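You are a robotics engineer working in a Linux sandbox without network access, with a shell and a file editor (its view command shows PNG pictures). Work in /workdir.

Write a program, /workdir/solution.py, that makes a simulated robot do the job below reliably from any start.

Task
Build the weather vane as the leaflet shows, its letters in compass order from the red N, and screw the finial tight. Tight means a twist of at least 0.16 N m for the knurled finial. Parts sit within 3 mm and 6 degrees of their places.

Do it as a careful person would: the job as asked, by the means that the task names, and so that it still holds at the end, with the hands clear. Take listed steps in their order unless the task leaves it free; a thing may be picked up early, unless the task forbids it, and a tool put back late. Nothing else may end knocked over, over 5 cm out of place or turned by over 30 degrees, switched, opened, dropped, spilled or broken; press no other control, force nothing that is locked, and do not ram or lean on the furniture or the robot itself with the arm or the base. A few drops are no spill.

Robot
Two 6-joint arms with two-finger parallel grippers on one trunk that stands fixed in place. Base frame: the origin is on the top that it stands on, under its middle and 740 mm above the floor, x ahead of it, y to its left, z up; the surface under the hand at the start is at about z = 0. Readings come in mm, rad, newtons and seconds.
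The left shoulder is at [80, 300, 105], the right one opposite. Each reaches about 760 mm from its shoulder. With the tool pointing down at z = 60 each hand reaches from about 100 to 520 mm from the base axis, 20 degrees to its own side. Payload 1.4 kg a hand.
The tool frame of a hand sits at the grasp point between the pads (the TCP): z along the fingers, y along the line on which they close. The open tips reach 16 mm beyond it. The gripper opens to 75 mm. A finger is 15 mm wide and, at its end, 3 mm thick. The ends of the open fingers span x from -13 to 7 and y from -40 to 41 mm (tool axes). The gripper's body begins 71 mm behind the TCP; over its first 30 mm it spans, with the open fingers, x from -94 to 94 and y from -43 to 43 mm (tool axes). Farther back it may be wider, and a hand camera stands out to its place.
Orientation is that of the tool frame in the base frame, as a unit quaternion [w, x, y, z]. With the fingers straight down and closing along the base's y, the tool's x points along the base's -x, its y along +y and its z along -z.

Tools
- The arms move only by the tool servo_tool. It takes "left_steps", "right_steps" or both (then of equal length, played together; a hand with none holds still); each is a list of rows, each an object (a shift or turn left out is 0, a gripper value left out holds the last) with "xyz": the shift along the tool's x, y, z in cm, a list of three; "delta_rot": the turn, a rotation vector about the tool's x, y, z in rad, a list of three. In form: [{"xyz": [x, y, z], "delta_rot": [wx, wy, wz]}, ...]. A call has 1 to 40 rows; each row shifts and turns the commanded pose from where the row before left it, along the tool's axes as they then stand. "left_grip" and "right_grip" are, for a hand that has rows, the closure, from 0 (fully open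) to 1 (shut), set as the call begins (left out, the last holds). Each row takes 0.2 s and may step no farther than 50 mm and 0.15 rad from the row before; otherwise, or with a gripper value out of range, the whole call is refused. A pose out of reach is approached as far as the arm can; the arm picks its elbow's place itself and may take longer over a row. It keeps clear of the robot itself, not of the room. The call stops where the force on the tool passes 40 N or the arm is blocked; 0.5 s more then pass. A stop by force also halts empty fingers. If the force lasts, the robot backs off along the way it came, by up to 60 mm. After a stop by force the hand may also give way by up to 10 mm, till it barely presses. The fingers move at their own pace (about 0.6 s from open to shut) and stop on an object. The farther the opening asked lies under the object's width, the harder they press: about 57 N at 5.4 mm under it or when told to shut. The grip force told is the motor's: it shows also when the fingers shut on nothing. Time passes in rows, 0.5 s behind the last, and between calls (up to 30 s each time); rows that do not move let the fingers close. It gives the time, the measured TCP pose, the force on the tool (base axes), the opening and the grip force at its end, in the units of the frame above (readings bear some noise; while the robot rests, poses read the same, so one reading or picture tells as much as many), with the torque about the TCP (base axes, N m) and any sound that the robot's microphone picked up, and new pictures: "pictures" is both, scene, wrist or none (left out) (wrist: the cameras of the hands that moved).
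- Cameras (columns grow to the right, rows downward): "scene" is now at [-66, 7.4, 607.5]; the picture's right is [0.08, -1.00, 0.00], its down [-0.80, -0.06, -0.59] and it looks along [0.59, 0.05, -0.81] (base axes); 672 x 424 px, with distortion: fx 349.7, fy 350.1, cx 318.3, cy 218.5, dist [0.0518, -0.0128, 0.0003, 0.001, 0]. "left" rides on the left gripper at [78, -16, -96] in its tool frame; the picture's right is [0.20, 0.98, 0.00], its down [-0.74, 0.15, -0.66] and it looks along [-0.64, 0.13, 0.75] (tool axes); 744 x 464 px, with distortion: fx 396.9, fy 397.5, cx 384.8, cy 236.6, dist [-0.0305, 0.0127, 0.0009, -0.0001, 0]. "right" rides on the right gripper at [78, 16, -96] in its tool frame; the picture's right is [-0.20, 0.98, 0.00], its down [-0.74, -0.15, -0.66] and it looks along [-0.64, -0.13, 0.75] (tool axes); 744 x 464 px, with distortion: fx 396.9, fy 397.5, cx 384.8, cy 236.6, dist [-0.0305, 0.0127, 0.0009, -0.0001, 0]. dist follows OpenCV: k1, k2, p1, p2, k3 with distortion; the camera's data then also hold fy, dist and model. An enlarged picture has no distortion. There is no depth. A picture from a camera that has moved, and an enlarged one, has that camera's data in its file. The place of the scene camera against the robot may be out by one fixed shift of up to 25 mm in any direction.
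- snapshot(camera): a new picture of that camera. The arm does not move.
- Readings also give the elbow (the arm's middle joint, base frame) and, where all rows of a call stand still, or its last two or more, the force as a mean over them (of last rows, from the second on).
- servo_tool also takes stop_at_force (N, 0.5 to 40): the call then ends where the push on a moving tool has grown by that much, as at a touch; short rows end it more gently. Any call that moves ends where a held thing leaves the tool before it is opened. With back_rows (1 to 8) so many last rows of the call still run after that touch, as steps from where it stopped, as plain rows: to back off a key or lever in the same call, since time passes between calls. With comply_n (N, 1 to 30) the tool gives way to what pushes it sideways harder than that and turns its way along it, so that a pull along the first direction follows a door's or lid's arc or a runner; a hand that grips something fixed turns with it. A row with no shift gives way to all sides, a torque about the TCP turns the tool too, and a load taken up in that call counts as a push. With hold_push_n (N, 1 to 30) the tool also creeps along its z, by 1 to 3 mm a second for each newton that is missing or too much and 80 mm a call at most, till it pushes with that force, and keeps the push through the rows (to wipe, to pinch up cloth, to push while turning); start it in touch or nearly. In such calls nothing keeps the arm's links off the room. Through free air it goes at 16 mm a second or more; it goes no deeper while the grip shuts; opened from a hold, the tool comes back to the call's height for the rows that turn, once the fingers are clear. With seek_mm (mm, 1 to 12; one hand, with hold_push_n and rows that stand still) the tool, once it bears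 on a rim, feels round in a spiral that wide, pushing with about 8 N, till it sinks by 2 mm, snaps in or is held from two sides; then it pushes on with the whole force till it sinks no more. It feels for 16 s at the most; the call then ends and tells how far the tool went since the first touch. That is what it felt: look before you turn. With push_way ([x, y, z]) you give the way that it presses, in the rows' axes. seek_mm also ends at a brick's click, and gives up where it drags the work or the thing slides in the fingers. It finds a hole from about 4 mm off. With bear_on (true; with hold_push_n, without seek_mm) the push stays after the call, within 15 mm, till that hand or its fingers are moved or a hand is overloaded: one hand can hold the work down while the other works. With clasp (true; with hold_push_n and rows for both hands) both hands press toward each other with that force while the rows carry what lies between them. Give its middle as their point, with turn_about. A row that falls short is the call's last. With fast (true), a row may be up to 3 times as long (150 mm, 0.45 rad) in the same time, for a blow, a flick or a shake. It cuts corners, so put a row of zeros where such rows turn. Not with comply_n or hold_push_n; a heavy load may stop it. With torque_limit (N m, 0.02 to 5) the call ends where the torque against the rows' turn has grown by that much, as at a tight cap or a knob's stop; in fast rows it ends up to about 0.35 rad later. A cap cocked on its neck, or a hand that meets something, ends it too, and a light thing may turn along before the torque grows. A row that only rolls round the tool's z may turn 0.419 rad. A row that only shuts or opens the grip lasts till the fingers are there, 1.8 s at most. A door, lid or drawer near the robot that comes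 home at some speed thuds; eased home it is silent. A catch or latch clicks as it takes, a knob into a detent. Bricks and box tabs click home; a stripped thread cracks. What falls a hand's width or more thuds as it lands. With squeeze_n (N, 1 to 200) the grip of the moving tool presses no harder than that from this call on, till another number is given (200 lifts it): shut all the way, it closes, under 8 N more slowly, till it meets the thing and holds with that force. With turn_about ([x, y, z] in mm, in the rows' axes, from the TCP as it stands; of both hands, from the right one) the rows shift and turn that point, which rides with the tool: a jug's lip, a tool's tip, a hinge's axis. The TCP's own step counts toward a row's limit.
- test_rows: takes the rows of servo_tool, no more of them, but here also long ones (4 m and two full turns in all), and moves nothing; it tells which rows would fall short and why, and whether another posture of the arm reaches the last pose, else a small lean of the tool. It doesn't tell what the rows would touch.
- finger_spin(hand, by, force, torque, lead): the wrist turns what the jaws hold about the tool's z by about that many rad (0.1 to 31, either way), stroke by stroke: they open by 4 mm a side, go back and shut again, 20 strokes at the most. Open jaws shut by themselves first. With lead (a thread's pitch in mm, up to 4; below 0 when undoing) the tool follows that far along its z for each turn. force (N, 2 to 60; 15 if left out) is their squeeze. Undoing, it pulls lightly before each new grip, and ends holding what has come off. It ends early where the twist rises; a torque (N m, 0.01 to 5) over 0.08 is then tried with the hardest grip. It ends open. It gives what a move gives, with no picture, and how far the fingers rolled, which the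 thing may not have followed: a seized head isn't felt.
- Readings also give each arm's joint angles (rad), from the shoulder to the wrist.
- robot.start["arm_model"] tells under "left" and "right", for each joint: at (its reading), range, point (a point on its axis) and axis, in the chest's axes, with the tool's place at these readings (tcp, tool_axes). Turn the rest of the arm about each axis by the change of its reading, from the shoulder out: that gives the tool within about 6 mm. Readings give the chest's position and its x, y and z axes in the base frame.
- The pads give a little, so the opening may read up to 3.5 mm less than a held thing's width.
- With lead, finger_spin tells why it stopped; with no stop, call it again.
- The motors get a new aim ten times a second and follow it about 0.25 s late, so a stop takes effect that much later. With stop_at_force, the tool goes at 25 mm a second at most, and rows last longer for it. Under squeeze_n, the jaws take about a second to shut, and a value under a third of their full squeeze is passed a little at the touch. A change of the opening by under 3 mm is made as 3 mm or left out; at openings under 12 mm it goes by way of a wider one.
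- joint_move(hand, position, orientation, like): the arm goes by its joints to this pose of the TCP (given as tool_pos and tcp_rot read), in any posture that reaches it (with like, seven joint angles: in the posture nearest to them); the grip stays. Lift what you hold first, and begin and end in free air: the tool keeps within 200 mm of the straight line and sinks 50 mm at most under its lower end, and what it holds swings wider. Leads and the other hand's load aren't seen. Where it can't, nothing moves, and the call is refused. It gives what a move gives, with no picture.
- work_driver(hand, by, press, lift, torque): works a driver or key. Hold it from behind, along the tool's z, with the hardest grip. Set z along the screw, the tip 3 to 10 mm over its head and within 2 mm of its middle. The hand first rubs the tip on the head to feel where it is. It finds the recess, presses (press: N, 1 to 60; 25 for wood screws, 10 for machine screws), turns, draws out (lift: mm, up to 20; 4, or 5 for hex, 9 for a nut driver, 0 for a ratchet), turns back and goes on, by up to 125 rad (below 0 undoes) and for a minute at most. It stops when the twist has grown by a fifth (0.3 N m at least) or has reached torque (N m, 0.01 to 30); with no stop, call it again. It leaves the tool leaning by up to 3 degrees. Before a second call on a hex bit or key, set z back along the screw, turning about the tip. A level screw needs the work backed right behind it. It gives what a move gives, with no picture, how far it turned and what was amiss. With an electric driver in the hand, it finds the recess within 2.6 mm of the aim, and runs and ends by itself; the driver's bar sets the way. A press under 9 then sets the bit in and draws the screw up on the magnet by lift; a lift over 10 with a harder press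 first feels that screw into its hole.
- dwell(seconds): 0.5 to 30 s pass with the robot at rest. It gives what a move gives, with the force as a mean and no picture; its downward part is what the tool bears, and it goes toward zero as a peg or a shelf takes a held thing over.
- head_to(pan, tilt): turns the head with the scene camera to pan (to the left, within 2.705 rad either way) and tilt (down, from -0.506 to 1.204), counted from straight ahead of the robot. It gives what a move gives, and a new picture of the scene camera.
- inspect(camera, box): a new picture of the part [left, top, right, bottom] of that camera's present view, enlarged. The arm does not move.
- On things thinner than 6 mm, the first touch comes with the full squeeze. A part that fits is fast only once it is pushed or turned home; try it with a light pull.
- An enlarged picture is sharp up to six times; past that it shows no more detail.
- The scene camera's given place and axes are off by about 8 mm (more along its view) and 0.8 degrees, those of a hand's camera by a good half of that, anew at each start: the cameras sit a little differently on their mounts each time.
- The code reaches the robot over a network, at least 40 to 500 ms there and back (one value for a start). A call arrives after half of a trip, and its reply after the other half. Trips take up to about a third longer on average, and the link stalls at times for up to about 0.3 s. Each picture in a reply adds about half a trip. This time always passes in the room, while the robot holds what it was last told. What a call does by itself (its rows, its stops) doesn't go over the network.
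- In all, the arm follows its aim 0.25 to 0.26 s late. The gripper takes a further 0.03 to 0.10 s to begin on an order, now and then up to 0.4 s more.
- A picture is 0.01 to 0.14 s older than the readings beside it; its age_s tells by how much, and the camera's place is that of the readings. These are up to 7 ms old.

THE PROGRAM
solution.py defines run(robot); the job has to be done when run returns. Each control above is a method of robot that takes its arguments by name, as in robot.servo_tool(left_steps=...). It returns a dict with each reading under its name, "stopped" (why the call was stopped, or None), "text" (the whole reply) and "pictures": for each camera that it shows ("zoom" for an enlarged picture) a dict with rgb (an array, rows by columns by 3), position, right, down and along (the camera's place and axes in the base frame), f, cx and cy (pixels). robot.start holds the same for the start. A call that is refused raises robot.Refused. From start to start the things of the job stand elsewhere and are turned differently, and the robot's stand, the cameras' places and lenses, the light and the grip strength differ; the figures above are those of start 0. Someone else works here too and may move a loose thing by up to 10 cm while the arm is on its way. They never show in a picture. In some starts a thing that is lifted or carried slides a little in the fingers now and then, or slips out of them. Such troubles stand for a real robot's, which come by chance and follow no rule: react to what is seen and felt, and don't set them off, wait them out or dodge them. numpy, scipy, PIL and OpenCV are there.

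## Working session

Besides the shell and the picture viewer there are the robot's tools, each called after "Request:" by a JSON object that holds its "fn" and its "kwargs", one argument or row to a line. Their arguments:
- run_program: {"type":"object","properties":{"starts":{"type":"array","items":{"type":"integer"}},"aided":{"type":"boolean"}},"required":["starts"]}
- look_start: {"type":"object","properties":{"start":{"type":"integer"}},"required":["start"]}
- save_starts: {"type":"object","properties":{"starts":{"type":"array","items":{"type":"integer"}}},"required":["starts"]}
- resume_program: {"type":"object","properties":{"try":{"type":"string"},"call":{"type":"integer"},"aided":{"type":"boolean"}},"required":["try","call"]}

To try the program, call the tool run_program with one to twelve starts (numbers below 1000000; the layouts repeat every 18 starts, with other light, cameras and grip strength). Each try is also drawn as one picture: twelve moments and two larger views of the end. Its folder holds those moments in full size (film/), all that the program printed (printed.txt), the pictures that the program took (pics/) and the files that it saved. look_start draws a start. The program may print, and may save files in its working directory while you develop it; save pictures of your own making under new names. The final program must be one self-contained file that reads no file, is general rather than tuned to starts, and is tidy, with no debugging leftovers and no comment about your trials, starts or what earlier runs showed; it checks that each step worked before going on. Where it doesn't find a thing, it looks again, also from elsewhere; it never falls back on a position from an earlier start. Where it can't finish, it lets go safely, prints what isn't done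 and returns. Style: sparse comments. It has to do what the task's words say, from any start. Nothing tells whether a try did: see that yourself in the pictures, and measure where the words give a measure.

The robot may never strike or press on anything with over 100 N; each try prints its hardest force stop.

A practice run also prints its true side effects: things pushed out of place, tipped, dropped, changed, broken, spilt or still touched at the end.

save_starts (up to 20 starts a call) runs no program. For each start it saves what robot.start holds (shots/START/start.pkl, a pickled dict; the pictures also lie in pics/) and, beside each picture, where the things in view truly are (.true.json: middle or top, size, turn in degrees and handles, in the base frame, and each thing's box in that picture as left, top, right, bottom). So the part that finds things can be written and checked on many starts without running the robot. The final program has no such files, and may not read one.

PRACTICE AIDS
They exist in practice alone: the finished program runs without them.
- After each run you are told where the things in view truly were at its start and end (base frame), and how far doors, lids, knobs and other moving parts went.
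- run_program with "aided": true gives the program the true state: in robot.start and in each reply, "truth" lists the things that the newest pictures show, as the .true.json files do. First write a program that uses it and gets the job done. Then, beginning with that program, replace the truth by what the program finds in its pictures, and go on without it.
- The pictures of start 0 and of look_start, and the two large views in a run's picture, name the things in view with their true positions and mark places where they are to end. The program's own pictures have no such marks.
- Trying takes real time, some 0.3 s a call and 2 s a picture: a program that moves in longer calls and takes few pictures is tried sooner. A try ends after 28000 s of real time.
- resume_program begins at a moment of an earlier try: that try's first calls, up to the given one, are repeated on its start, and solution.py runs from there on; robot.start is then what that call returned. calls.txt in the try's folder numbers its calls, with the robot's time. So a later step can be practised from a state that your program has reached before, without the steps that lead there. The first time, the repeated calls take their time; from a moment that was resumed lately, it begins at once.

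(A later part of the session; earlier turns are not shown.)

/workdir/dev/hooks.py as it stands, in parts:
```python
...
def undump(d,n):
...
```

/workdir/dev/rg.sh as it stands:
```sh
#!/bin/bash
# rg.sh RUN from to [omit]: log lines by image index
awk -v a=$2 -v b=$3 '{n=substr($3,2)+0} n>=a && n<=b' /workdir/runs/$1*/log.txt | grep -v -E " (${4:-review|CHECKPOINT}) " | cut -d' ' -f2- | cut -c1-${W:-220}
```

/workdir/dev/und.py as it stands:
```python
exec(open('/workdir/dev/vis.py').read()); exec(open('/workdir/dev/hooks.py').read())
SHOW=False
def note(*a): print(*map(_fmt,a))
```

```bash
cd /workdir && dev/rg.sh 033_start47 125 142 | cut -c1-230; grep -A12 -m1 " STOP " runs/033_start47/log.txt | cut -c1-200; ls runs/033_start47/film
```

```text
c346 i125 swept -82.5 [0.05 2.82 -72.8] 0.68
c346 i125 PLAN west letter left peg 6.82 6 0 0
c346 i125 post right 49 1.69
c348 i125 locate right 0.62 11 9 [5.93 0.85]
c350 i126 turn four-way hub -1.15 444.8 58.9
c350 i126 measure ((four-w (0.78/418 0.71/259)) (foot (0.91/488 0.85/252)) (long s (0.75/53 0.87/134))) ([-2.59 0.94 -1.75 0.96] [0.31 0.28 0.59 1.58] [-0.08 -0.08 0 0])
c352 i127 locate left 0.72 4 3 [17.9 8.2]
c354 i128 measure ((west l (0.24/141 0.68/165))) ([-0.16 -0.43 -0.06 0.26] [0.11 -0.56 1.16 1.71])
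c354 i129 measure ((west l (0.18/142 0.65/168))) ([-0.19 -0.41 -0.06 0.25] [0.26 0.05 2.31 2.55])
c354 i130 measure ((west l (0.26/180 0.55/173))) ([-0.13 -0.42 -0.06 0.24] [0.99 -1.2 2.65 3.63])
c354 i131 measure ((west l (0.28/118 0.54/176))) ([-0.09 -0.38 -0.05 0.22] [-0.74 -1.57 3.28 3.1])
c354 i132 measure ((west l (0.24/138 0.52/174))) ([-0.14 -0.41 -0.05 0.25] [2.57 -0.87 -0.15 14.9])
c354 i133 measure ((west l (0.30/137 0.59/177))) ([-0.16 -0.41 -0.05 0.25] [-0.79 -0.61 -0.85 5.01])
c354 i134 measure ((west l (0.24/179 0.30/214))) ([-0.09 -0.35 -0.06 0.2] [2.14 2.34 2.55 3.89])
c354 i135 measure ((west l (0.19/196 0.35/123))) ([-0.08 -0.35 -0.05 0.2] [0.39 1.26 -2.08 15.7])
c357 i136 measure ((west l (0.26/154 0.68/165))) ([-0.99 2.09 -0.75 0.58] [-0.6 0.54 0.69 0.88])
c357 i137 measure ((west l (0.29/156 0.67/164))) ([-1.16 5.11 -0.02 1.88] [-1.2 4.07 0.7 2.09])
c357 i138 measure ((west l (0.35/177 0.68/164))) ([-4.39 18 0.71 6.54] [0.05 13.6 3.18 6.8])
c360 i139 measure ((west l (0.31/176 0.68/164))) ([0.13 0.74 -0.37 0.2] [0.2 0.8 0.65 0.19])
c360 i140 measure ((west l (0.38/203 0.65/169))) ([-1.66 1.67 3.81 4.96] [-5.31 2.47 -1.24 4.72])
c360 i141 measure ((west l (0.42/222 0.60/167))) ([1.85 7.26 2.94 8.58] [-5.59 11.8 0.96 7.22])
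c361 i142 STOP None [0.51 0.73 1.47 1.54 0.46 -0.55] [0.54 0.52 1.6 1.55 0.47 -0.72] (0.08 -0.09 0.05) time_s: 605.2
c362 i142 sync refused
c362 i142 TROUBLE the left arm did not get where it was sent: it was held back
c363 i142 STOP None [0.59 0.57 1.44 1.73 0.43 -0.66] [0.54 0.52 1.6 1.55 0.47 -0.72] (0.05 -0.11 0.03) time_s: 606.5
c364 i142 sync refused
c364 i142 TROUBLE the left arm did not get where it was sent: it was held back
c365 i142 STOP None [0.59 0.57 1.43 1.73 0.43 -0.66] [0.54 0.52 1.6 1.56 0.47 -0.72] (0.12 -0.14 0.06) time_s: 607.7
c366 i142 sync refused
c366 i142 TROUBLE the left arm did not get where it was sent: it was held back
c367 i142 STOP None [0.59 0.57 1.43 1.73 0.43 -0.66] [0.54 0.52 1.6 1.55 0.47 -0.72] (0.07 -0.09 0.05) time_s: 608.9
c368 i142 sync refused
c368 i142 TROUBLE the left arm did not get where it was sent: it was held back
c369 i142 STOP None [0.59 0.57 1.44 1.73 0.43 -0.66] [0.54 0.52 1.6 1.55 0.47 -0.72] (0.08 -0.17 0.08) time_s: 610.2
c370 i142 sync refused
c370 i142 TROUBLE the left arm did not get where it was sent: it was held back
c371 i142 STOP None [0.59 0.57 1.44 1.73 0.43 -0.66] [0.54 0.52 1.6 1.55 0.47 -0.72] (0.16 -0.12 0.01) time_s: 611.4
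c372 i142 sync refused
c372 i142 TROUBLE the left arm did not get where it was sent: it was held back
c373 i142 STOP None [0.59 0.57 1.44 1.73 0.43 -0.66] [0.55 0.52 1.6 1.56 0.47 -0.72] (0.12 -0.15 0.05) time_s: 612.6
c374 i142 sync refused
c374 i142 TROUBLE the left arm did not get where it was sent: it was held back
c375 i142 STOP None [0.6 0.57 1.44 1.73 0.43 -0.66] [0.55 0.52 1.61 1.55 0.47 -0.72] (0.12 -0.13 0.05) time_s: 613.9
c376 i142 sync refused
c376 i142 TROUBLE the left arm did not get where it was sent: it was held back
c377 i142 STOP None [0.6 0.57 1.44 1.73 0.43 -0.66] [0.55 0.52 1.61 1.56 0.47 -0.72] (0.2 -0.14 0.04) time_s: 615.2
c378 i142 sync refused
c378 i142 TROUBLE the left arm did not get where it was sent: it was held back
c380 i142 STOP None [1.75 0.19 1.08 1.4 -0.02 0.03] [1.75 0.04 1.42 1.22 0 0.04] (-0.05 -0.09 0.02) time_s: 621.4
c382 i142 END the left arm did not get where it was sent: it was held back 628.9
531s c361 i142 STOP None [0.51 0.73 1.47 1.54 0.46 -0.55] [0.54 0.52 1.6 1.55 0.47 -0.72] (0.08 -0.09 0.05) time_s: 605.2
left_tool_pos: [332.7, 344.6, 93.6]
left_tcp_rot: [-0.275, -0.6, 0.724, -0.201]
left_ft_force: [-0.9, 0.6, 2.8]
left_wrist_torque: [0.08, -0.09, 0.05]
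left_gripper_width: 17.2
left_grip_force: 0.1
left_joint angles: [-0.538, 0.522, 0.0, 1.599, 1.553, 1.1, 0.717]
left_elbow: [190.1, 378
531s c362 i142 sync refused
531s c362 i142 TROUBLE the left arm did not get where it was sent: it was held back
531s c363 i142 STOP None [0.59 0.57 1.44 1.73 0.43 -0.66] [0.54 0.52 1.6 1.55 0.47 -0.72] (0.05 -0.11 0.03) time_s: 606.5
left_tool_pos: [332.7, 344.7, 93.7]
00_0s.png
01_29s.png
02_78s.png
03_104s.png
04_137s.png
05_181s.png
06_226s.png
07_281s.png
08_348s.png
09_423s.png
10_523s.png
11_629s.png
```

View /workdir/runs/033_start47/film.png

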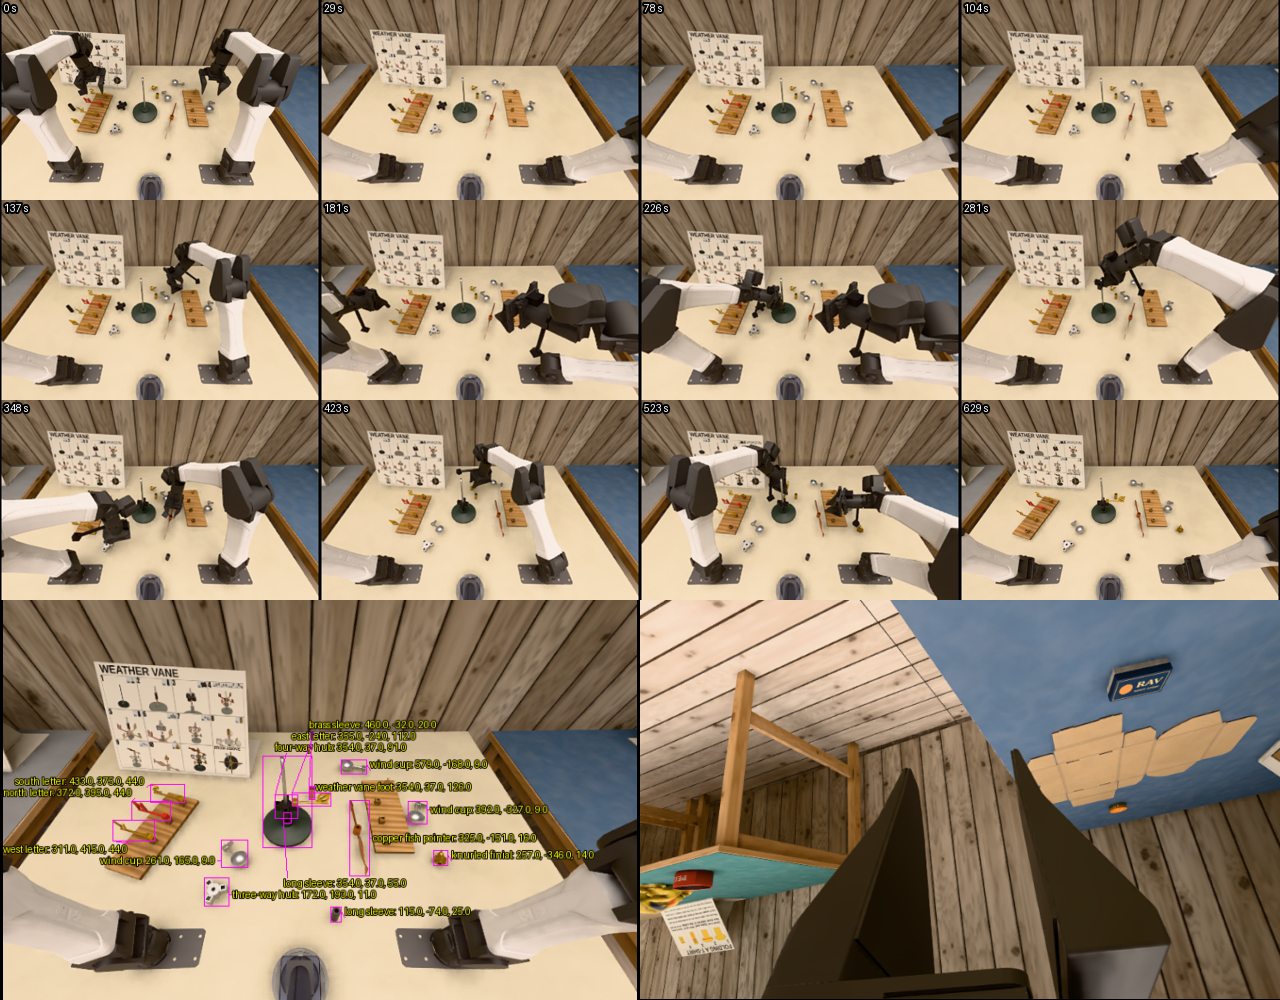

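```bash
cd /workdir && W=200 dev/rg.sh 033_start51 26 62; grep " off " runs/033_start51/log.txt | head -60 | cut -d' ' -f2- | awk '{printf "%s | ", $0} NR%2==0{print ""}'
```

```text
c76 i26 DELIVER slide 3.54 0
c76 i26 post left 16 0.96
c78 i26 locate right 0 0 0 [0 0]
c80 i27 plant (0.84) 671.5 [-0.1 -0.03]
c83 i27 measure ((long s (0.95/89 0.91/111 0.34/121)) (foot (0.74/144 0.63/58 0.40/124))) ([4.57 4.84 -0.81 3.45] [-0.3 -0.29 -0.47 0.36] [0.28 0.13 0 0] [-0.09 -0.3 0.16 1.27])
c83 i28 measure ((long s (0.96/80 0.95/102 0.58/121)) (foot (0.71/152 0.42/65 0.52/120))) ([9.74 4.79 -4.59 8.28] [7.24 -22.4 0.39 1.38] [-0.25 0.21 -0 0] [-0.06 -0.27 0.17 1.35])
c83 i29 measure ((long s (0.97/80 0.96/102 0.61/120)) (foot (0.72/152 0.43/64 0.60/128))) ([8.86 4.92 -4.46 8.33] [7.35 -23.9 -0.66 2.19] [-0.26 0.22 -0 0] [-0.13 -0.29 0.27 1.74])
c83 i30 measure ((long s (0.96/83 0.89/103 0.34/118)) (foot (0.70/152 0.40/65 0.54/124))) ([12.3 4.56 -4.63 7.41] [0.89 -3.05 -1.07 1.51] [-0.07 0.17 0 0] [-0.91 -0.13 2.33 4.14])
c83 i31 measure ((long s (0.96/81 0.92/100 0.31/118)) (foot (0.70/151 0.45/64 0.54/93))) ([7.83 4.84 -3.54 7.41] [1.67 -1.33 1.17 2.01] [-0.2 0.19 -0 0] [1.46 -0.42 -2.21 3.28])
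c83 i32 measure ((long s (0.96/80 0.83/100 0.62/121)) (foot (0.72/152 0.41/65 0.49/120))) ([9.95 4 -4.71 5.78] [8.18 -24.1 -0.15 1.25] [-0.22 0.21 -0 0] [-0.11 1.08 0.26 1.42])
c83 i33 measure ((long s (0.98/81 0.95/102 0.56/120)) (foot (0.68/145 0.43/64 0.52/120))) ([9.34 5.16 -4.6 9.41] [6.26 -22.4 -0.15 1.52] [-0.31 0.23 -0 0] [0.16 -1.84 -0.04 2.54])
c83 i34 measure ((long s (0.96/80 0.91/100 0.49/120)) (foot (0.69/147 0.41/62 0.53/120))) ([9.5 5.05 -4.75 9] [6.95 -20 -0.19 1.36] [-0.24 0.2 -0 0] [0.71 -2.88 -0.77 3.84])
c83 i35 measure ((long s (0.98/80 0.53/113 0.64/122)) (foot (0.71/152 0.42/65 0.51/124))) ([10.5 2.8 -4.83 4.01] [7.17 -24.8 -0.26 1.64] [-0.27 0.26 -0 0] [0.11 0.77 -0.12 1.27])
c83 i36 off [-12.8 -0.03 -2.53] [0.57 0.84 -7.65]
c87 i36 measure ((long s (0.95/89 0.94/113 0.38/121)) (foot (0.71/137 0.41/61 0.70/103))) ([-2.01 1.94 -0.04 1.24] [0.05 -0.14 -0.17 0.75] [0.06 0.23 -0 0] [-0.19 0.05 0.21 1.35])
c87 i37 measure ((long s (0.49/91 0.91/121 0.45/121)) (foot (0.68/137 0.68/61 0.60/103))) ([-4.59 1 3.02 9.61] [-0.05 -0.62 -0.07 0.43] [-0.06 0.12 -0 0] [-0.44 -0.06 0.34 3.72])
c87 i38 measure ((long s (0.70/81 0.92/106 0.50/118)) (foot (0.67/147 0.27/61 0.67/113))) ([14.7 -0.63 -7.08 2.99] [0.01 -1.49 -1.09 0.89] [-0.15 0.21 -0 0] [-0.4 0.07 0.38 2.62])
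c87 i39 off [1.51 1.21 4.39] [1.07 0.31 0.71]
c91 i39 measure ((long s (0.66/90 0.93/113 0.36/121)) (foot (0.70/143 0.09/59 0.60/101))) ([-2.05 -1.63 2.39 0.19] [-0.11 -0.06 0.27 0.38] [0.06 -0.18 -0 0] [-0.11 -0.03 0.17 1.21])
c91 i40 measure ((long s (0.64/90 0.89/117 0.47/121)) (foot (0.72/141 0.82/61 0.59/103))) ([-3.96 -2.95 4.01 10.9] [-0.06 -0.63 -0.03 0.75] [0.23 -0.24 0 0] [-0.57 -0.25 0.6 3.05])
c91 i41 measure ((long s (0.83/83 0.89/106 0.40/118)) (foot (0.69/147 0.23/61 0.63/117))) ([15.7 -3.01 -7.26 4.82] [-0 -1.27 -1.17 1.12] [-0.24 -0.07 -0 0] [-0.01 0.14 -0.1 3.02])
c91 i42 off [5.68 -3.1 8.4] [-1.76 0.88 9.81]
c95 i42 measure ((long s (0.90/89 0.86/115 0.39/119)) (foot (0.78/139 0.77/64 0.64/97))) ([-1.63 1.2 1.07 0.35] [0.29 0.06 0.59 0.4] [0.57 -0.05 0 0] [-0.3 -0.11 0.16 1.25])
c95 i43 measure ((long s (0.95/89 0.91/113 0.46/120)) (foot (0.79/139 0.41/62 0.54/105))) ([-6.35 2.28 3.61 2.58] [0.19 -0.56 -0.05 0.75] [0.2 0.01 0 0] [0.12 0.05 -0.16 1.64])
c95 i44 measure ((long s (0.97/82 0.81/115 0.56/117)) (foot (0.76/147 0.16/61 0.66/109))) ([13.9 -0.61 -7.12 2.06] [0.42 -1.37 -0.64 0.65] [-0.25 0.07 -0 0] [0.42 0.16 -0.55 0.76])
c95 i45 off [5.31 -3.31 8.36] [0.68 0.25 -2.93]
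c99 i45 measure ((long s (0.92/89 0.90/114 0.36/121)) (foot (0.78/136 0.56/59 0.49/103))) ([-2.54 0.73 0.81 1.38] [0.32 -0.12 -0.03 0.52] [0.23 0.06 0 0] [-0 0.12 0.1 1.15])
c99 i46 measure ((long s (0.92/89 0.92/115 0.40/121)) (foot (0.78/136 0.69/58 0.64/91))) ([-2.29 1.17 0.53 2.61] [0.27 0.37 1.75 1.35] [0.13 0.01 0 0] [0.11 0.19 -0.02 2.16])
c99 i47 measure ((long s (0.99/78 0.91/100 0.56/116)) (foot (0.73/151 0.20/65 0.65/117))) ([13.3 -1.48 -7.54 1.33] [0.63 -1.93 -1.34 1.26] [-0.23 0 -0 0] [0.32 0.17 -0.27 1.41])
c99 i48 off [1.05 -1.22 3.72] [1.35 -0.15 0.25]
c103 i48 measure ((long s (0.93/90 0.92/113 0.36/122)) (foot (0.71/141 0.50/60 0.46/101))) ([-0.98 0.77 0.89 0.39] [0.02 -0.07 0.21 0.2] [0.11 -0.01 0 0] [0.12 0.01 -0.05 0.78])
c103 i49 measure ((long s (0.93/91 0.90/113 0.36/121)) (foot (0.71/141 0.57/60 0.61/87))) ([0.22 0.43 0.31 0.07] [0.21 0.13 1.52 1.65] [0.21 -0.04 0 0] [0.19 0.04 -0.12 1.82])
c103 i50 measure ((long s (0.84/90 0.90/113 0.60/122)) (foot (0.71/139 0.46/59 0.60/87))) ([-4.22 1.76 2.35 1.75] [0.34 -0.64 1.85 1.4] [0.16 -0.03 0 0] [0.1 0.04 -0.01 1.18])
c103 i51 off [4.25 -3.24 7.86] [0.85 -0.38 -2.19]
c107 i51 measure ((long s (0.66/90 0.90/114 0.42/121)) (foot (0.69/140 0.21/59 0.65/100))) ([-1.18 -0.14 0.08 0.35] [-0.03 0.29 0.18 0.13] [0.08 0.04 0 0] [0.15 0.01 -0.29 1.13])
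c107 i52 measure ((long s (0.56/90 0.91/114 0.42/121)) (foot (0.69/140 0.24/59 0.60/102))) ([-1.24 0.42 -0.11 1.91] [0.03 -0.03 0.03 0.66] [0.01 0.03 0 0] [0.22 0.02 -0.33 1.34])
c107 i53 measure ((long s (0.72/88 0.87/115 0.25/119)) (foot (0.69/140 0.24/59 0.56/79))) ([-1.6 1.03 -0.1 2.5] [0.06 0.57 2.38 2.19] [0.14 0.03 0 0] [-0.23 0 0.02 2.89])
c107 i54 off [1 -0.09 5.8] [0.34 -0.14 0.97]
c111 i54 measure ((long s (0.50/90 0.92/113 0.49/124)) (foot (0.71/142 0.17/59 0.62/104))) ([-1.08 0.8 1.07 0.89] [-0.02 0.44 0.76 0.43] [0.17 -0.05 0 0] [0.29 0.07 -0.3 1.91])
c111 i55 measure ((long s (0.36/90 0.91/113 0.53/123)) (foot (0.70/141 0.35/62 0.62/104))) ([0.88 1.44 0.81 6.59] [-0.12 0.85 0.52 0.7] [0.23 -0.08 0 0] [-0.24 -0.08 0.34 1.3])
c111 i56 measure ((long s (0.12/87 0.85/111 0.60/126)) (foot (0.77/117 0.48/63 0.46/77))) ([-21.4 5.54 5.48 8.56] [-0.28 1.81 3.29 2.88] [0.13 -0.04 -0 0] [-0.2 -0.09 0.19 2.52])
c111 i57 off [1.34 0.06 5.41] [2.01 -1.76 4.32]
c115 i57 measure ((long s (0.20/88 0.87/113 0.42/121)) (foot (0.71/140 0.53/61 0.59/113))) ([-1.43 -1.58 -0.34 0.57] [0.07 -0.24 -0.48 0.37] [0.08 0.09 0 0] [0.07 -0 -0.05 1.01])
c115 i58 measure ((long s (0.21/87 0.87/112 0.42/121)) (foot (0.72/140 0.55/60 0.61/115))) ([-1.69 -1.16 -0.34 1.01] [0.12 -0.35 -0.42 0.41] [0.03 0.09 0 0] [0.06 -0.01 -0.02 0.81])
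c115 i59 measure ((long s (0.00/76 0.88/113 0.49/121)) (foot (0.74/127 0.41/62 0.39/88))) ([-18.9 -2.58 3.27 4.07] [-0.04 -0.09 2.37 1.98] [0.12 0.09 -0 0] [0.06 -0.01 -0.1 0.96])
c115 i60 off [5.52 4.19 4.76] [0.46 2.29 0.18]
c117 i60 locate right 0 0 0 [0 0]
c118 i61 locate left 0.74 1 1 [2.84 3.2]
c119 i62 plant (0.84) 671.5 [-0.85 -0.25]
c122 i62 measure ((long s (0.99/94 0.87/122 0.62/120)) (foot (0.61/105 0.00/0 0.70/95))) ([12.3 -5.01 -5.89 7.5] [-0.23 -1.66 -1.79 1.22] [-0.08 0.42 -0 0] [0.2 -0.13 -0.4 1.74])
c83 i36 off [-12.8 -0.03 -2.53] [0.57 0.84 -7.65] | c87 i39 off [1.51 1.21 4.39] [1.07 0.31 0.71] | 
c91 i42 off [5.68 -3.1 8.4] [-1.76 0.88 9.81] | c95 i45 off [5.31 -3.31 8.36] [0.68 0.25 -2.93] | 
c99 i48 off [1.05 -1.22 3.72] [1.35 -0.15 0.25] | c103 i51 off [4.25 -3.24 7.86] [0.85 -0.38 -2.19] | 
c107 i54 off [1 -0.09 5.8] [0.34 -0.14 0.97] | c111 i57 off [1.34 0.06 5.41] [2.01 -1.76 4.32] | 
c115 i60 off [5.52 4.19 4.76] [0.46 2.29 0.18] | c122 i71 off [-13.7 2.57 16.9] [-7.17 -0.08 -0.22] | 
c126 i74 off [-13.7 -0.25 8.84] [-7.74 -0.2 -0.34] | c130 i77 off [-12.9 1.04 19.3] [-7.02 0.06 -2.73] | 
c134 i80 off [-13 3.11 -3.28] [-5.81 0.27 -0.91] | c138 i83 off [-13 7.55 2.68] [-1.48 0.35 -8.69] | 
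c142 i86 off [-19.6 6.41 -0.84] [0.41 0.68 -1.41] | c146 i89 off [-1.36 -1.3 13.4] [-0.33 0.13 0.47] | 
c150 i92 off [-12.9 2.68 -3.19] [-0.08 0.42 4.58] | c154 i95 off [-19.8 5.51 -11.7] [1.66 0.37 8.51] | 
c162 i106 off [-0.62 5.18 7.9] [-4.28 -1.47 5.14] | c166 i109 off [-1.27 -4.63 9.12] [-0.98 -0.03 1.11] | 
c170 i112 off [-1.48 -0.28 8.84] [0.22 -0.13 0.29] | c174 i115 off [-18.6 5.99 3.82] [2.06 0.18 -1.46] | 
c179 i118 off [-0.45 3.18 0.01] [-0.45 -1.5 -0.05] | c183 i121 off [-1.37 0.2 5.99] [0.8 0.1 0.44] | 
c188 i124 off [-0.72 2.58 -3.27] [0.34 0.19 0.13] | c193 i127 off [-0.57 4.68 -3.78] [-6.41 -1.43 1.88] | 
c197 i130 off [6.01 2.69 -4.14] [-2.43 -1.81 3.4] | c205 i141 off [-7.17 8.5 13.6] [0.27 0.69 0.66] | 
c258 i163 off [-17.4 9.46 6.57] [0.41 0.59 -1.88] | c262 i166 off [-15.9 16.6 -3.48] [-0.43 1.05 -8.05] | 
c266 i169 off [-1.02 0.61 8.62] [0.94 0.16 -0.18] | c270 i172 off [-15.7 14.1 1.35] [0.92 1.47 -6.74] | 
c275 i175 off [-0.41 1.88 3.98] [1.7 0.31 -4.58] | c280 i178 off [-1.27 -2.87 3.94] [-5.19 1.86 -3.48] | 
c285 i181 off [-1.07 -1.99 3.4] [-1.59 1.24 -1.45] | c289 i184 off [-15.3 12.5 3.9] [3.2 1.64 -3.63] | 
c293 i187 off [-16.4 12.8 -22.9] [5.03 0.57 6.53] | c301 i198 off [11.6 -6.29 13.5] [-3.17 0.26 -0.09] | 
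c305 i201 off [4.66 -1.58 14] [1.55 -0.91 -4.57] | c309 i204 off [-5.59 -0.5 7.87] [-1.43 0.22 -4.74] | 
c313 i207 off [-5.33 1.06 12.7] [-0.67 -0.03 -1.21] | c317 i210 off [-4.02 6.13 11.2] [0.01 -0.08 -7.31] | 
c321 i213 off [-4.61 3.1 6.32] [-0.32 0.18 -8.83] | c325 i216 off [-5.44 -0.17 -0.6] [-3.1 1 0.38] | 
c329 i219 off [-4.5 3.58 6.38] [0.3 -0.09 -2.82] | c333 i222 off [-4.65 3.21 -12.5] [-0.84 0.76 -3.53] | 
c340 i233 off [-17.2 11.1 9.86] [-1.8 1.7 -0.85] | c344 i236 off [-16.5 15 0.58] [-2.27 1.48 -1.67] | 
c349 i239 off [-17.2 12.3 2.1] [-2.13 1.56 -0.89] | c354 i242 off [-7 4.48 6.21] [-0.16 0.9 0.12] | 
c359 i245 off [-1.62 -0.31 6.98] [0.14 0.38 0.26] | c364 i248 off [-17.4 10.5 1.3] [-1.95 1.38 -5.28] | 
c368 i251 off [-16.8 13.6 -2.35] [-1.78 1.35 -5.51] | c373 i254 off [-16.7 13.8 -0.58] [-1.02 1.14 -6.42] | 
c377 i257 off [-16.8 14 -9.53] [-1.27 1.32 -7.19] | c385 i268 off [-1.54 -2.84 22.4] [-2.26 1.11 -0.29] | 
c389 i271 off [-3.18 8.1 6.46] [-1.57 0.49 -4.98] | c393 i274 off [-16.9 13.6 -11.7] [4.72 -0.21 -0.56] | 
c397 i277 off [-3.64 6.85 4.81] [0.78 -0.42 -1.7] | c401 i280 off [-17.2 12.2 -2.32] [1.3 0.37 -6.04] | 
```

```bash
cd /workdir && python - <<'EOT'
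import cv2,glob,numpy as np
d='runs/033_start51/'
ims=[cv2.imread(glob.glob(d+f'i{n:03d}_*')[0]) for n in (27,36,38)]
cv2.imwrite('/tmp/m.png',np.vstack(ims))
EOT
W=160 dev/rg.sh 033_start51 0 26 | grep -v measure
```

```text
c7 i0 mount left 0.98 [80.4 -16.5 -98]
c15 i0 mount right 0.97 [70.3 21.3 -85.5]
c32 i1 locate left 0.66 11 10 [13.1 2.88]
c34 i2 locate left 0.68 7 5 [13.6 0.74]
c36 i3 locate left 0.67 8 7 [7.4 0.57]
c36 i4 rack (0.81 0.63)
c40 i4 locate right 0.62 9 6 [5.24 3.4]
c42 i5 locate right 0.64 7 5 [5.15 1.02]
c45 i6 locate left 0.64 11 6 [4.72 0.55]
c45 i7 examine finial (0.44 0.76 0.75 0.74 0.78 0.74 0.78 0.38 0.4 0.37 0.43 0.42 0.44) [10.2 55.7] [351.2 58.4 13.7] [0.98 0.18 -0]
c47 i8 locate right 0.66 5 5 [1.98 0.57]
c47 i9 examine wind cup (0.68 0.68 0.51 0.32 0.16 0.12 0.13 0.68 0.68 0.68 -0.01 0.09 0.09) [0.94 0.73] [466.8 -413.6 7.24] [0.18 0.98 -0.01]
c49 i10 locate right 0.61 11 8 [1.86 0.65]
c49 i11 examine fish pointer (0.86 0.86 0.88 0.88 0.86 0.86 0.86 0.86 0.55 0.88 0.86 0.85 0.86) [23.1 179.6] [362.7 -88.5 34.7] [0.06 -0.02 -1]
c50 i12 eye 36 [-34.8 0 10.4]
c52 i13 locate right 0.68 7 6 [5.09 0.61]
c52 i14 examine wind cup (0.56 0.56 0.35 0.35 0.13 0.2 0.07 0.31 0.37 0.11 0.14 0.02 0.11 0.43 0.43 0.56 0.6 0.42 0.26 0.39 0.41 0.33 0.44 0.34 0.19 0.42 0.43 0
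c54 i15 locate right 0.67 10 8 [3.79 0.6]
c54 i16 examine wind cup (0.7 0.48 0.34 0.34 0.69 0.7 0.7 0.66 0.34 0.3 0.7 0.7 0.7) [1 0.96] [450.9 -343.5 16.7] [0.17 0.87 0.47]
c54 i17 PLAN long sleeve right slide 7.85 18 0 0
c54 i17 post left 14 1.99
c56 i17 locate left 0.66 1 1 [5.9 6.66]
c60 i20 locate right 0.59 14 11 [5.38 1.46]
c71 i25 pick miss [0.21 -0.34 -0.49]
c73 i25 width 17.2 [1.06 -0.68 0.37]
c76 i26 DELIVER slide 3.54 0
c76 i26 post left 16 0.96
c78 i26 locate right 0 0 0 [0 0]
[0.44, 0.494, 0.673, -0.33]
[0.8, -0.2, 0.5]
[0.03, 0.02, -0.01]
75.0
0.0
[170.0, 3
```

View /tmp/m.png

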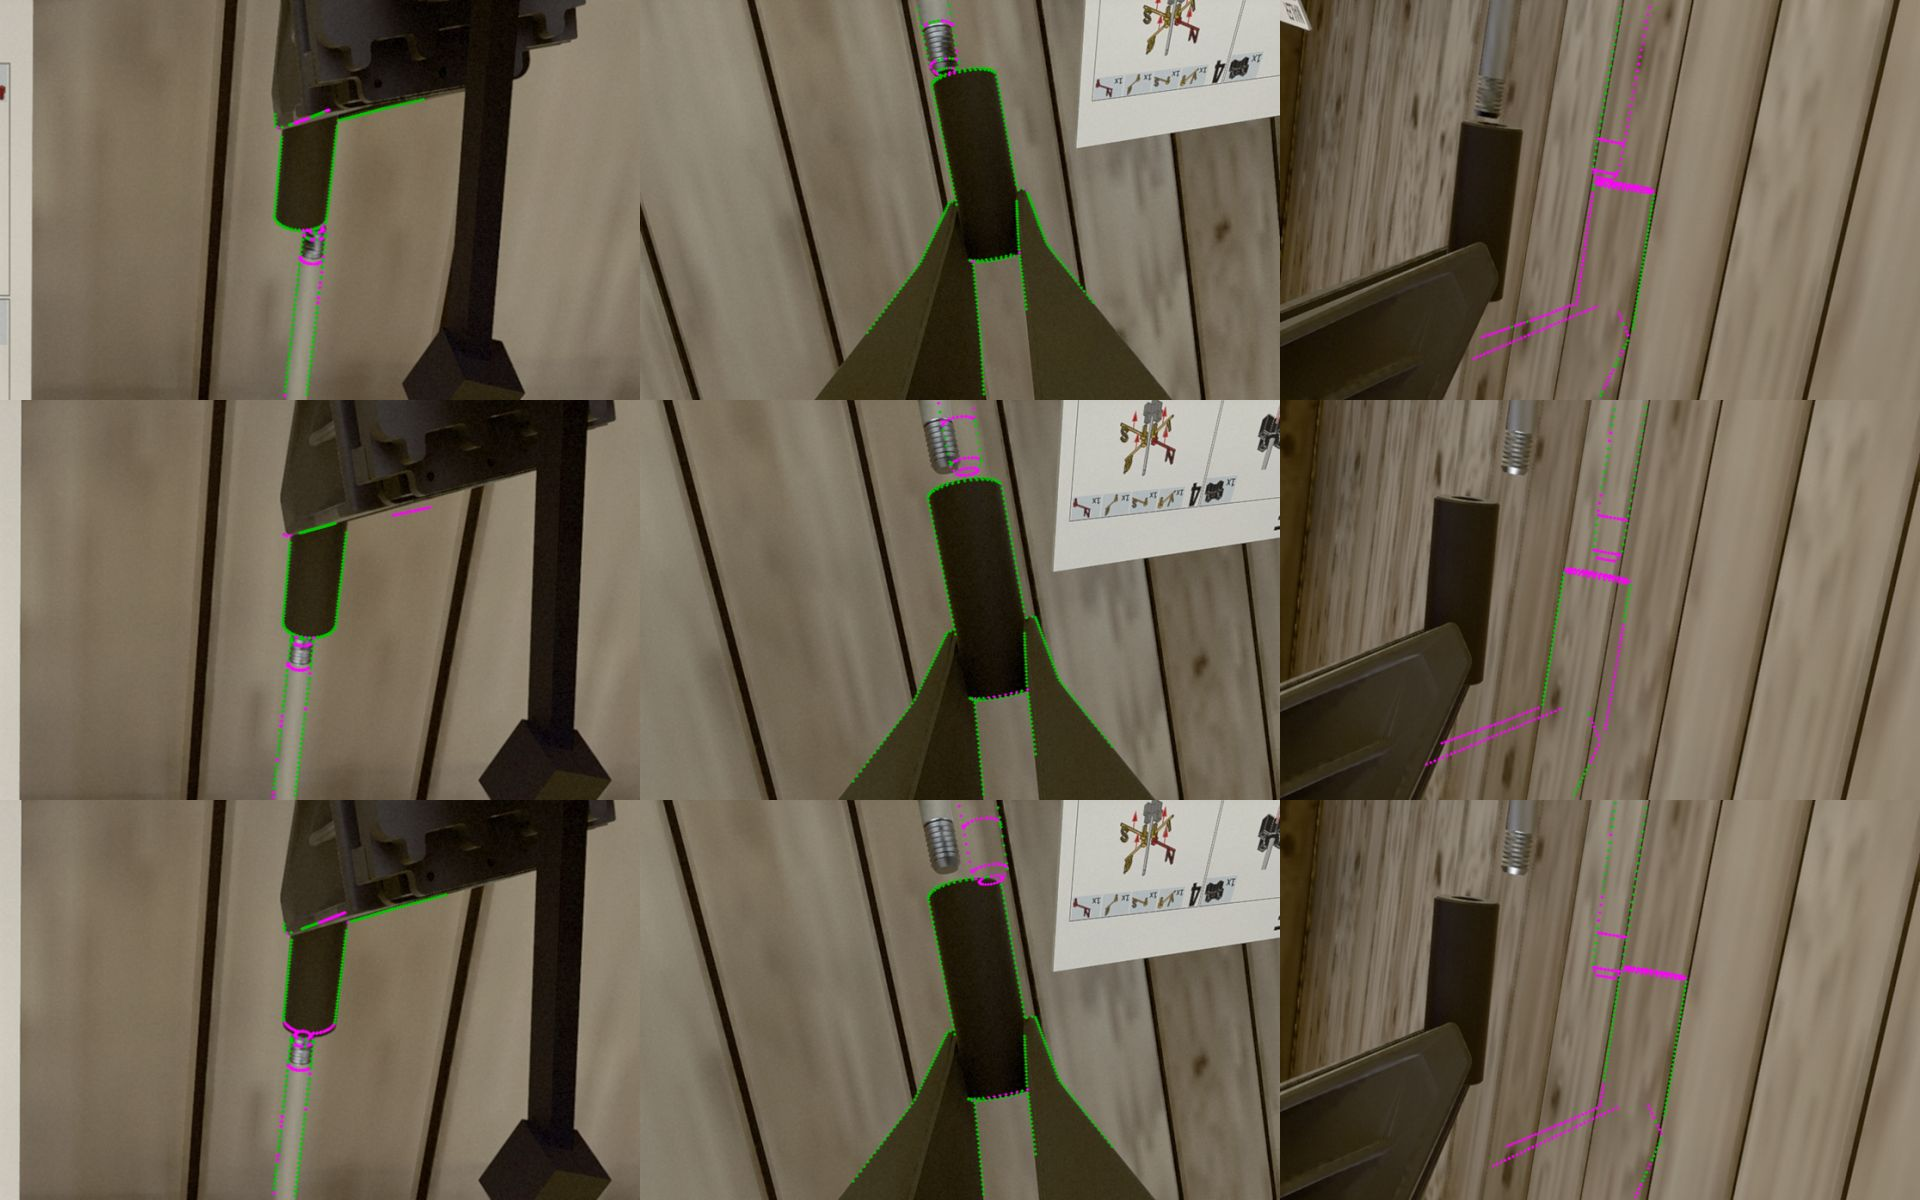

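```bash
cd /workdir && grep -E " review (long|four)" runs/033_start51/log.txt | cut -d' ' -f2- | head -12; python - <<'EOT'
import re,glob,numpy as np
R=[]
for f in glob.glob('runs/02[89]_*/log.txt')+glob.glob('runs/033_*/log.txt'):
    for l in open(f):
        m=re.search(r' c(\d+) i(\d+) locate (\w+) ([\d.]+) (\d+) (\d+) \[([\d.]+) ([\d.]+)\]',l)
        if m and int(m[1])>44: R.append((float(m[4]),int(m[5]),int(m[6]),float(m[7]),float(m[8]),f[5:16],m[2]))
A=np.array([r[:5] for r in R]); print(len(A),'fail',(A[:,0]<=0.5).mean())
for lo,hi in ((1,1),(2,2),(3,4),(5,20)):
    k=(A[:,0]>0.5)&(A[:,2]>=lo)&(A[:,2]<=hi); print(lo,hi,k.sum(),np.percentile(A[k,3],[50,90,99,100]).round(1),np.percentile(A[k,4],[50,90,99,100]).round(1))
print([r for r in R if r[0]>0.5 and (r[3]>16 or r[4]>4.5)])
EOT
for k in 48 49 50; do echo == $k; grep -E " (TROUBLE|STALL|END) " runs/033_start$k/log.txt | cut -d' ' -f2- | cut -c1-110; done
```

```text
c223 i141 review long sleeve 0.93 True 1
c223 i141 review four-way hub 0.68 True 0.8
c461 i311 review long sleeve 0.14 True 0.67
c461 i311 review long sleeve 0.93 True 1
c461 i311 review four-way hub 0.65 True 0.8
c645 i435 review long sleeve 0.93 True 1
c645 i435 review four-way hub 0.08 True 0
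c695 i458 review long sleeve 0.93 True 1
c726 i487 review long sleeve 0.93 True 1
c816 i542 review long sleeve 0.93 True 1
c849 i558 review long sleeve 0.93 True 1
c879 i566 review long sleeve 0.93 True 1
988 fail 0.10526315789473684
1 1 59 [4.6 8.1 8.9 8.9] [1.6 4.5 7.4 8.5]
2 2 113 [ 4.7  8.6 15.6 21.3] [1.2 2.3 5.9 6.3]
3 4 186 [ 3.7  8.4 17.9 18. ] [0.8 1.9 5.1 8.2]
5 20 526 [ 3.1  7.5 14.5 16.2] [0.6 1.3 2.8 4.8]
[(0.58, 4, 4, 17.9, 2.62, '029_start42', '80'), (0.83, 1, 1, 5.74, 5.83, '028_start17', '333'), (0.71, 1, 1, 6.12, 4.83, '028_start17', '350'), (0.69, 14, 10, 16.2, 4.75, '029_start46', '102'), (0.62, 4, 4, 5.51, 5.74, '029_start45', '113'), (0.67, 1, 1, 8.89, 8.47, '029_start44', '534'), (0.66, 3, 2, 14.4, 6.3, '033_start49', '75'), (0.56, 4, 2, 21.3, 6.1, '033_start49', '98'), (0.51, 6, 3, 6.49, 4.97, '033_start52', '232'), (0.66, 1, 1, 5.9, 6.66, '033_start51', '17'), (0.66, 3, 1, 6.38, 4.59, '033_start51', '258'), (0.57, 1, 1, 4.74, 5.04, '033_start51', '376'), (0.57, 7, 3, 18.0, 1.82, '033_start51', '446'), (0.67, 5, 4, 17.8, 2.16, '033_start47', '91'), (0.72, 4, 3, 17.9, 8.2, '033_start47', '127')]
== 48
c516 i239 STALL 89.5 84.6
c519 i240 STALL 89.8 83.5
c635 i289 TROUBLE the fingers missed the wind cup
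c671 i302 TROUBLE the fingers missed the wind cup
c776 i348 TROUBLE the fingers missed the wind cup
c943 i411 TROUBLE the fingers missed the wind cup
c982 i419 TROUBLE the right arm did not get where it was sent: stopped in row 10 (right hand): the held thing 
c1114 i473 TROUBLE the wind cup sits badly in the fingers
c1186 i491 TROUBLE the right arm did not get where it was sent: stopped in row 1 (right hand): the held thing 
c1211 i497 TROUBLE the wind cup lies otherwise than was thought
c1497 i597 STALL 21.2 12
c1549 i626 TROUBLE the right arm did not get where it was sent: stopped in row 6 (right hand): the held thing 
c1863 i697 END None 2975.4
== 49
c205 i118 TROUBLE the four-way hub is not seen in the fingers
c349 i178 TROUBLE the north letter is not where it was
c665 i314 STALL 139.8 134
c1048 i452 STALL 48 43.3
c1054 i454 STALL 34.1 25
c1063 i458 STALL 7.16 -1.2
c1141 i500 TROUBLE the fish pointer sits badly in the fingers
c1144 i500 TROUBLE the left arm did not get where it was sent: it was held back
c1504 i591 END None 2446.4
== 50
c119 i43 TROUBLE the four-way hub is not where it was
c398 i175 STALL 2.79 -1.2
c559 i234 STALL 139.2 135.1
c1270 i460 END None 2460.1
```

```bash
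cd /workdir && sed -n '/^class Sight/,/    def seeds/p' src/g_find.py; sed -n '/    def quality/,/    def best/p' src/g_find.py; sed -n '/^class Solid/,/    def edges_from/p' src/b_solid.py; sed -n '/^def joint_margin/,/^$/p' src/a_kin.py; grep -n "LOW\|HIGH" src/a_kin.py | head
```

```text
class Sight:
    """A view of the table, with its pixels sorted by their colour against the table's."""

    def __init__(self, view, wall):
        self.view, self.plain, self.tried = view, {}, {}
        log = np.log(view.smooth + 8)
        small = cv2.resize(log, None, fx=1 / 8, fy=1 / 8, interpolation=cv2.INTER_AREA)
        y, x = np.indices(small.shape[:2]) * 8.0 + 3.5
        T = view.frame.world()
        rays = np.dstack([(np.dstack([x, y]) - view.centre) / view.f, np.ones_like(x)]) @ T[:3, :3].T
        P = T[:3, 3] - rays * T[2, 3] / np.minimum(rays[..., 2:], -0.01)
        x, y = P[..., 0], abs(P[..., 1])
        table = (x > 40) & (x < wall + 25) & (y < 590) & (np.hypot(x, y) > 88) & ((x > 102) | (y < 192))
        pixels = small[table] if table.any() else small.reshape(-1, 3)
        level = np.median(pixels[pixels.sum(1) >= np.percentile(pixels.sum(1), 40)], 0) + 0 * small
        for tolerance in (0.2, 0.12, 0.08, 0.06):
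            d = small - level
            bare = ((abs(d.mean(2)) < tolerance) & (np.ptp(d, axis=2) < 0.6 * tolerance) & table).astype(np.float32)
            level = (cv2.GaussianBlur(bare[..., None] * small, (0, 0), 9) + 0.003 * level) / (cv2.GaussianBlur(bare, (0, 0), 9)[..., None] + 0.003)
        sides = P[ndimage.binary_opening(bare > 0, iterations=2), 1]
        if len(sides):
            table &= (P[..., 1] > sides.min() - 10) & (P[..., 1] < sides.max() + 10)
        size = log.shape[1::-1]
        r, g, b = np.moveaxis(log - cv2.resize(level.astype(np.float32), size), 2, 0)
        light, red, yellow = (r + g) / 2, r - g, g - b
        warm = red - 0.15 * yellow
        self.table = cv2.resize(table.astype(np.uint8), size) & (view.rgb.max(2) > 0)
        for frame, _ in view.blockers:
            for C in [apply(inv(T) @ frame.world(), piece.points) for piece in frame.solid.pieces]:
                if C[:, 2].min() > 5:
                    cv2.fillConvexPoly(self.table, cv2.convexHull(view.pixels(C).astype(np.int32)), 0)
        self.colours = {'dark': (light < -0.85) & (abs(red) < 0.3) & (yellow < 0.9), 'green': (light < -0.5) & (red < -0.07),
                        'red': red > 0.8, 'copper': (warm > 0.32) & (red < 0.85), 'brass': (yellow > 0.55) & (warm < 0.11) & (red > 0.08) & (light > -1.3),
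                        'wood': (yellow > 0.18) & (abs(warm - 0.2) < 0.09) & (light > -1.4),
                        'steel': (yellow + 0.3 * light < -0.065) & (light > -1.1) & (abs(red) < 0.13)}

    def mask(self, balls, spare=1.5):
        out = np.zeros(self.table.shape, np.uint8)
        C = apply(inv(self.view.frame.world()), balls[:, :3])
        for u, z, r in zip(self.view.pixels(C), C[:, 2], balls[:, 3]):
            if z > 2 * r and abs(u).max() < 1e4:
                cv2.circle(out, (int(u[0]), int(u[1])), int((r + spare) / z * self.view.f) + 1, 1, -1)
        return out > 0

    def free(self, colour, known, hidden):
        """Where a colour shows that known things don't explain; from some sides copper looks like wood."""
        def masked(things, spare):
            return self.mask(np.vstack([hidden] + [t.balls() for t in things]), spare)

        paint = self.colours[colour] | (self.colours['wood'] & ~masked(known, 4) if colour == 'copper' else False)
        return paint & (self.table > 0) & ~masked([t for t in known if t.kind.colour != 'wood'], 1.5)

    def silhouettes(self, colour):
        """A view that shows only where a colour is."""
        if colour not in self.plain:
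            mask = cv2.medianBlur(self.colours[colour].astype(np.uint8) * 200, 7)
            self.plain[colour] = View(np.dstack([mask] * 3), self.view.f, self.view.centre, self.view.frame, self.view.blockers, 0.0)
        return self.plain[colour]

    def mm(self, u):
        return norm(self.view.on_level(u, 15) - self.view.frame.world()[:3, 3]) / self.view.f

    def seeds(self, free, blur, count):
    def quality(self, outline, others):
        framed = self.view.inside(self.view.project(apply(outline.body.world(), core_of(outline.body.kind)))).mean()
        shown = framed * outline.weight.sum() / max(outline.whole, 1.0)
        return outline.support() * min(1.0, 0.6 + 0.65 * self.fill(outline.body, others)) * min(1.0, 0.4 + 1.5 * shown)

    def rate(self, thing, free, others):
        """A thing's quality, less for colour that it leaves unexplained and for leaning on nothing."""
        u, mm = self.view.project(thing.middle()), self.mm(self.view.project(thing.middle()))
        r = (thing.solid.radius + 40) / mm
        low, high = np.clip(u - r, 0, self.view.size - 2).astype(int), np.clip(u + r, 2, self.view.size).astype(int)
        paint = free[low[1]:high[1], low[0]:high[0]]
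        shape = np.ones(paint.shape, np.uint8)
        for piece in thing.solid.pieces:
            cv2.fillConvexPoly(shape, cv2.convexHull((self.view.project(apply(thing.world(), piece.points)) - low).round().astype(np.int32)), 0)
        away = np.minimum(cv2.distanceTransform(shape, cv2.DIST_L2, 3), 1e3) * mm
        spill = 6 if thing.kind.colour == 'steel' else 3
        rating = thing.quality * (0.55 + 0.45 * paint[away < spill].sum() / (paint[away < 26].sum() + 1))
        if thing.leans():
            balls = thing.balls()
            gap = min([ball_gaps(balls[None, :, :3], balls[:, 3], o.balls()).min() for o in others] + [FAR])
            rating -= 0.02 if gap < 8 else 0.15
        return rating if paint[away < 2].sum() > 0.2 * (away < 0.5).sum() else 0.0

    def best(self, kind, seed, free, others, leaning):
class Solid:
    """Convex pieces, plus outlines (points, normal) drawn on their faces, such as the mouths of holes."""

    def __init__(self, pieces, marks=(), step=1.2):
        self.pieces = pieces
        self.points = np.vstack([p.points for p in pieces])
        self.centre = (self.points.min(0) + self.points.max(0)) / 2
        self.radius = float(np.linalg.norm(self.points - self.centre, axis=1).max())
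        sets = [p.edges + (np.full(len(p.edges[0]), i),) for i, p in enumerate(pieces)]
        for loop, n in marks:
            loop = np.asarray(loop, float)
            owner = int(np.argmin([abs(p.depth(loop).max()) for p in pieces]))
            n = np.broadcast_to(n, loop.shape)
            sets.append((loop, np.roll(loop, 1, 0), n, n, np.full(len(loop), owner)))
        a, b, na, nb, owner = (np.concatenate(x) for x in zip(*sets))
        length = np.linalg.norm(b - a, axis=1)
        count = np.maximum(1, np.round(length / step)).astype(int)
        e = np.repeat(np.arange(len(a)), count)
        s = (np.arange(len(e)) - np.repeat(np.cumsum(count) - count, count) + 0.5) / count[e]
        P = a[e] + (b - a)[e] * s[:, None]
        keep = np.ones(len(P), bool)
        for i, p in enumerate(pieces):
            keep &= (owner[e] == i) | (p.depth(P) > 0.05)
        e = e[keep]
        self.P, self.tangent = P[keep], ((b - a) / length[:, None])[e]
        self.na, self.nb, self.owner, self.length = na[e], nb[e], owner[e], (length / count)[e]
        bend = (self.na * self.nb).sum(1)
        self.sharp = (bend < 0.75) | (bend > 0.99999)
        self.exact = np.ones(len(e), bool)
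        self.da, self.db = (self.na * self.P).sum(1), (self.nb * self.P).sum(1)

    def edges_from(self, eye):
def joint_margin(q):
    """Angle to the nearest joint limit; near the wrist's lock and the base's axis it counts for less."""
    margin = np.minimum(q - Q_LOW, Q_HIGH - q).min(-1)
    pitch = q[..., 1:4].sum(-1)
    out = SHOULDER_R + UPPER * np.sin(q[..., 1]) + FORE * np.sin(q[..., 1] + q[..., 2] - FORE_BEND) + WRIST * np.sin(pitch)
    return np.minimum(np.minimum(margin, 1.3 - abs(q[..., 4])), (out - 40) / 300)
130:Q_LOW = vec(-2.583, -1.536, FORE_BEND + 0.2, -1.536, -1.536, -2.059)
131:Q_HIGH = vec(2.583, 2.059, 3.054, 1.536, 1.536, 2.059)
169:    margin = np.minimum(q - Q_LOW, Q_HIGH - q).min(-1)
```

```bash
cd /workdir && cat > /tmp/t.py <<'EOT'
exec(open('/workdir/dev/und.py').read())
import glob,re
rows=[]
for run in ['033_start51','033_start48','033_start49','033_start50','033_start47','029_start44']:
    L=[l for l in open(glob.glob(f'/workdir/runs/{run}*')[0]+'/log.txt') if ' measure ((long s' in l and '(foot' in l]
    n=int(re.search(r' i(\d+)',L[2])[1])
    w,arms,views,bodies,loose,search,context=undump(run,n)
    r=[]
    for v in (views*2)[:3]:
        lg=np.log(v.smooth+8); warm=lg[...,0]-lg[...,2]; m=np.median(warm)
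        r+=[cv2.resize(v.rgb[...,::-1],(320,200)),cv2.resize(np.dstack([np.clip(128-(warm-m)*400,0,255).astype(np.uint8)]*3),(320,200))]
    rows.append(np.hstack(r))
cv2.imwrite('/tmp/m.png',np.vstack(rows))
EOT
python /tmp/t.py
```

```text
(no output)
```

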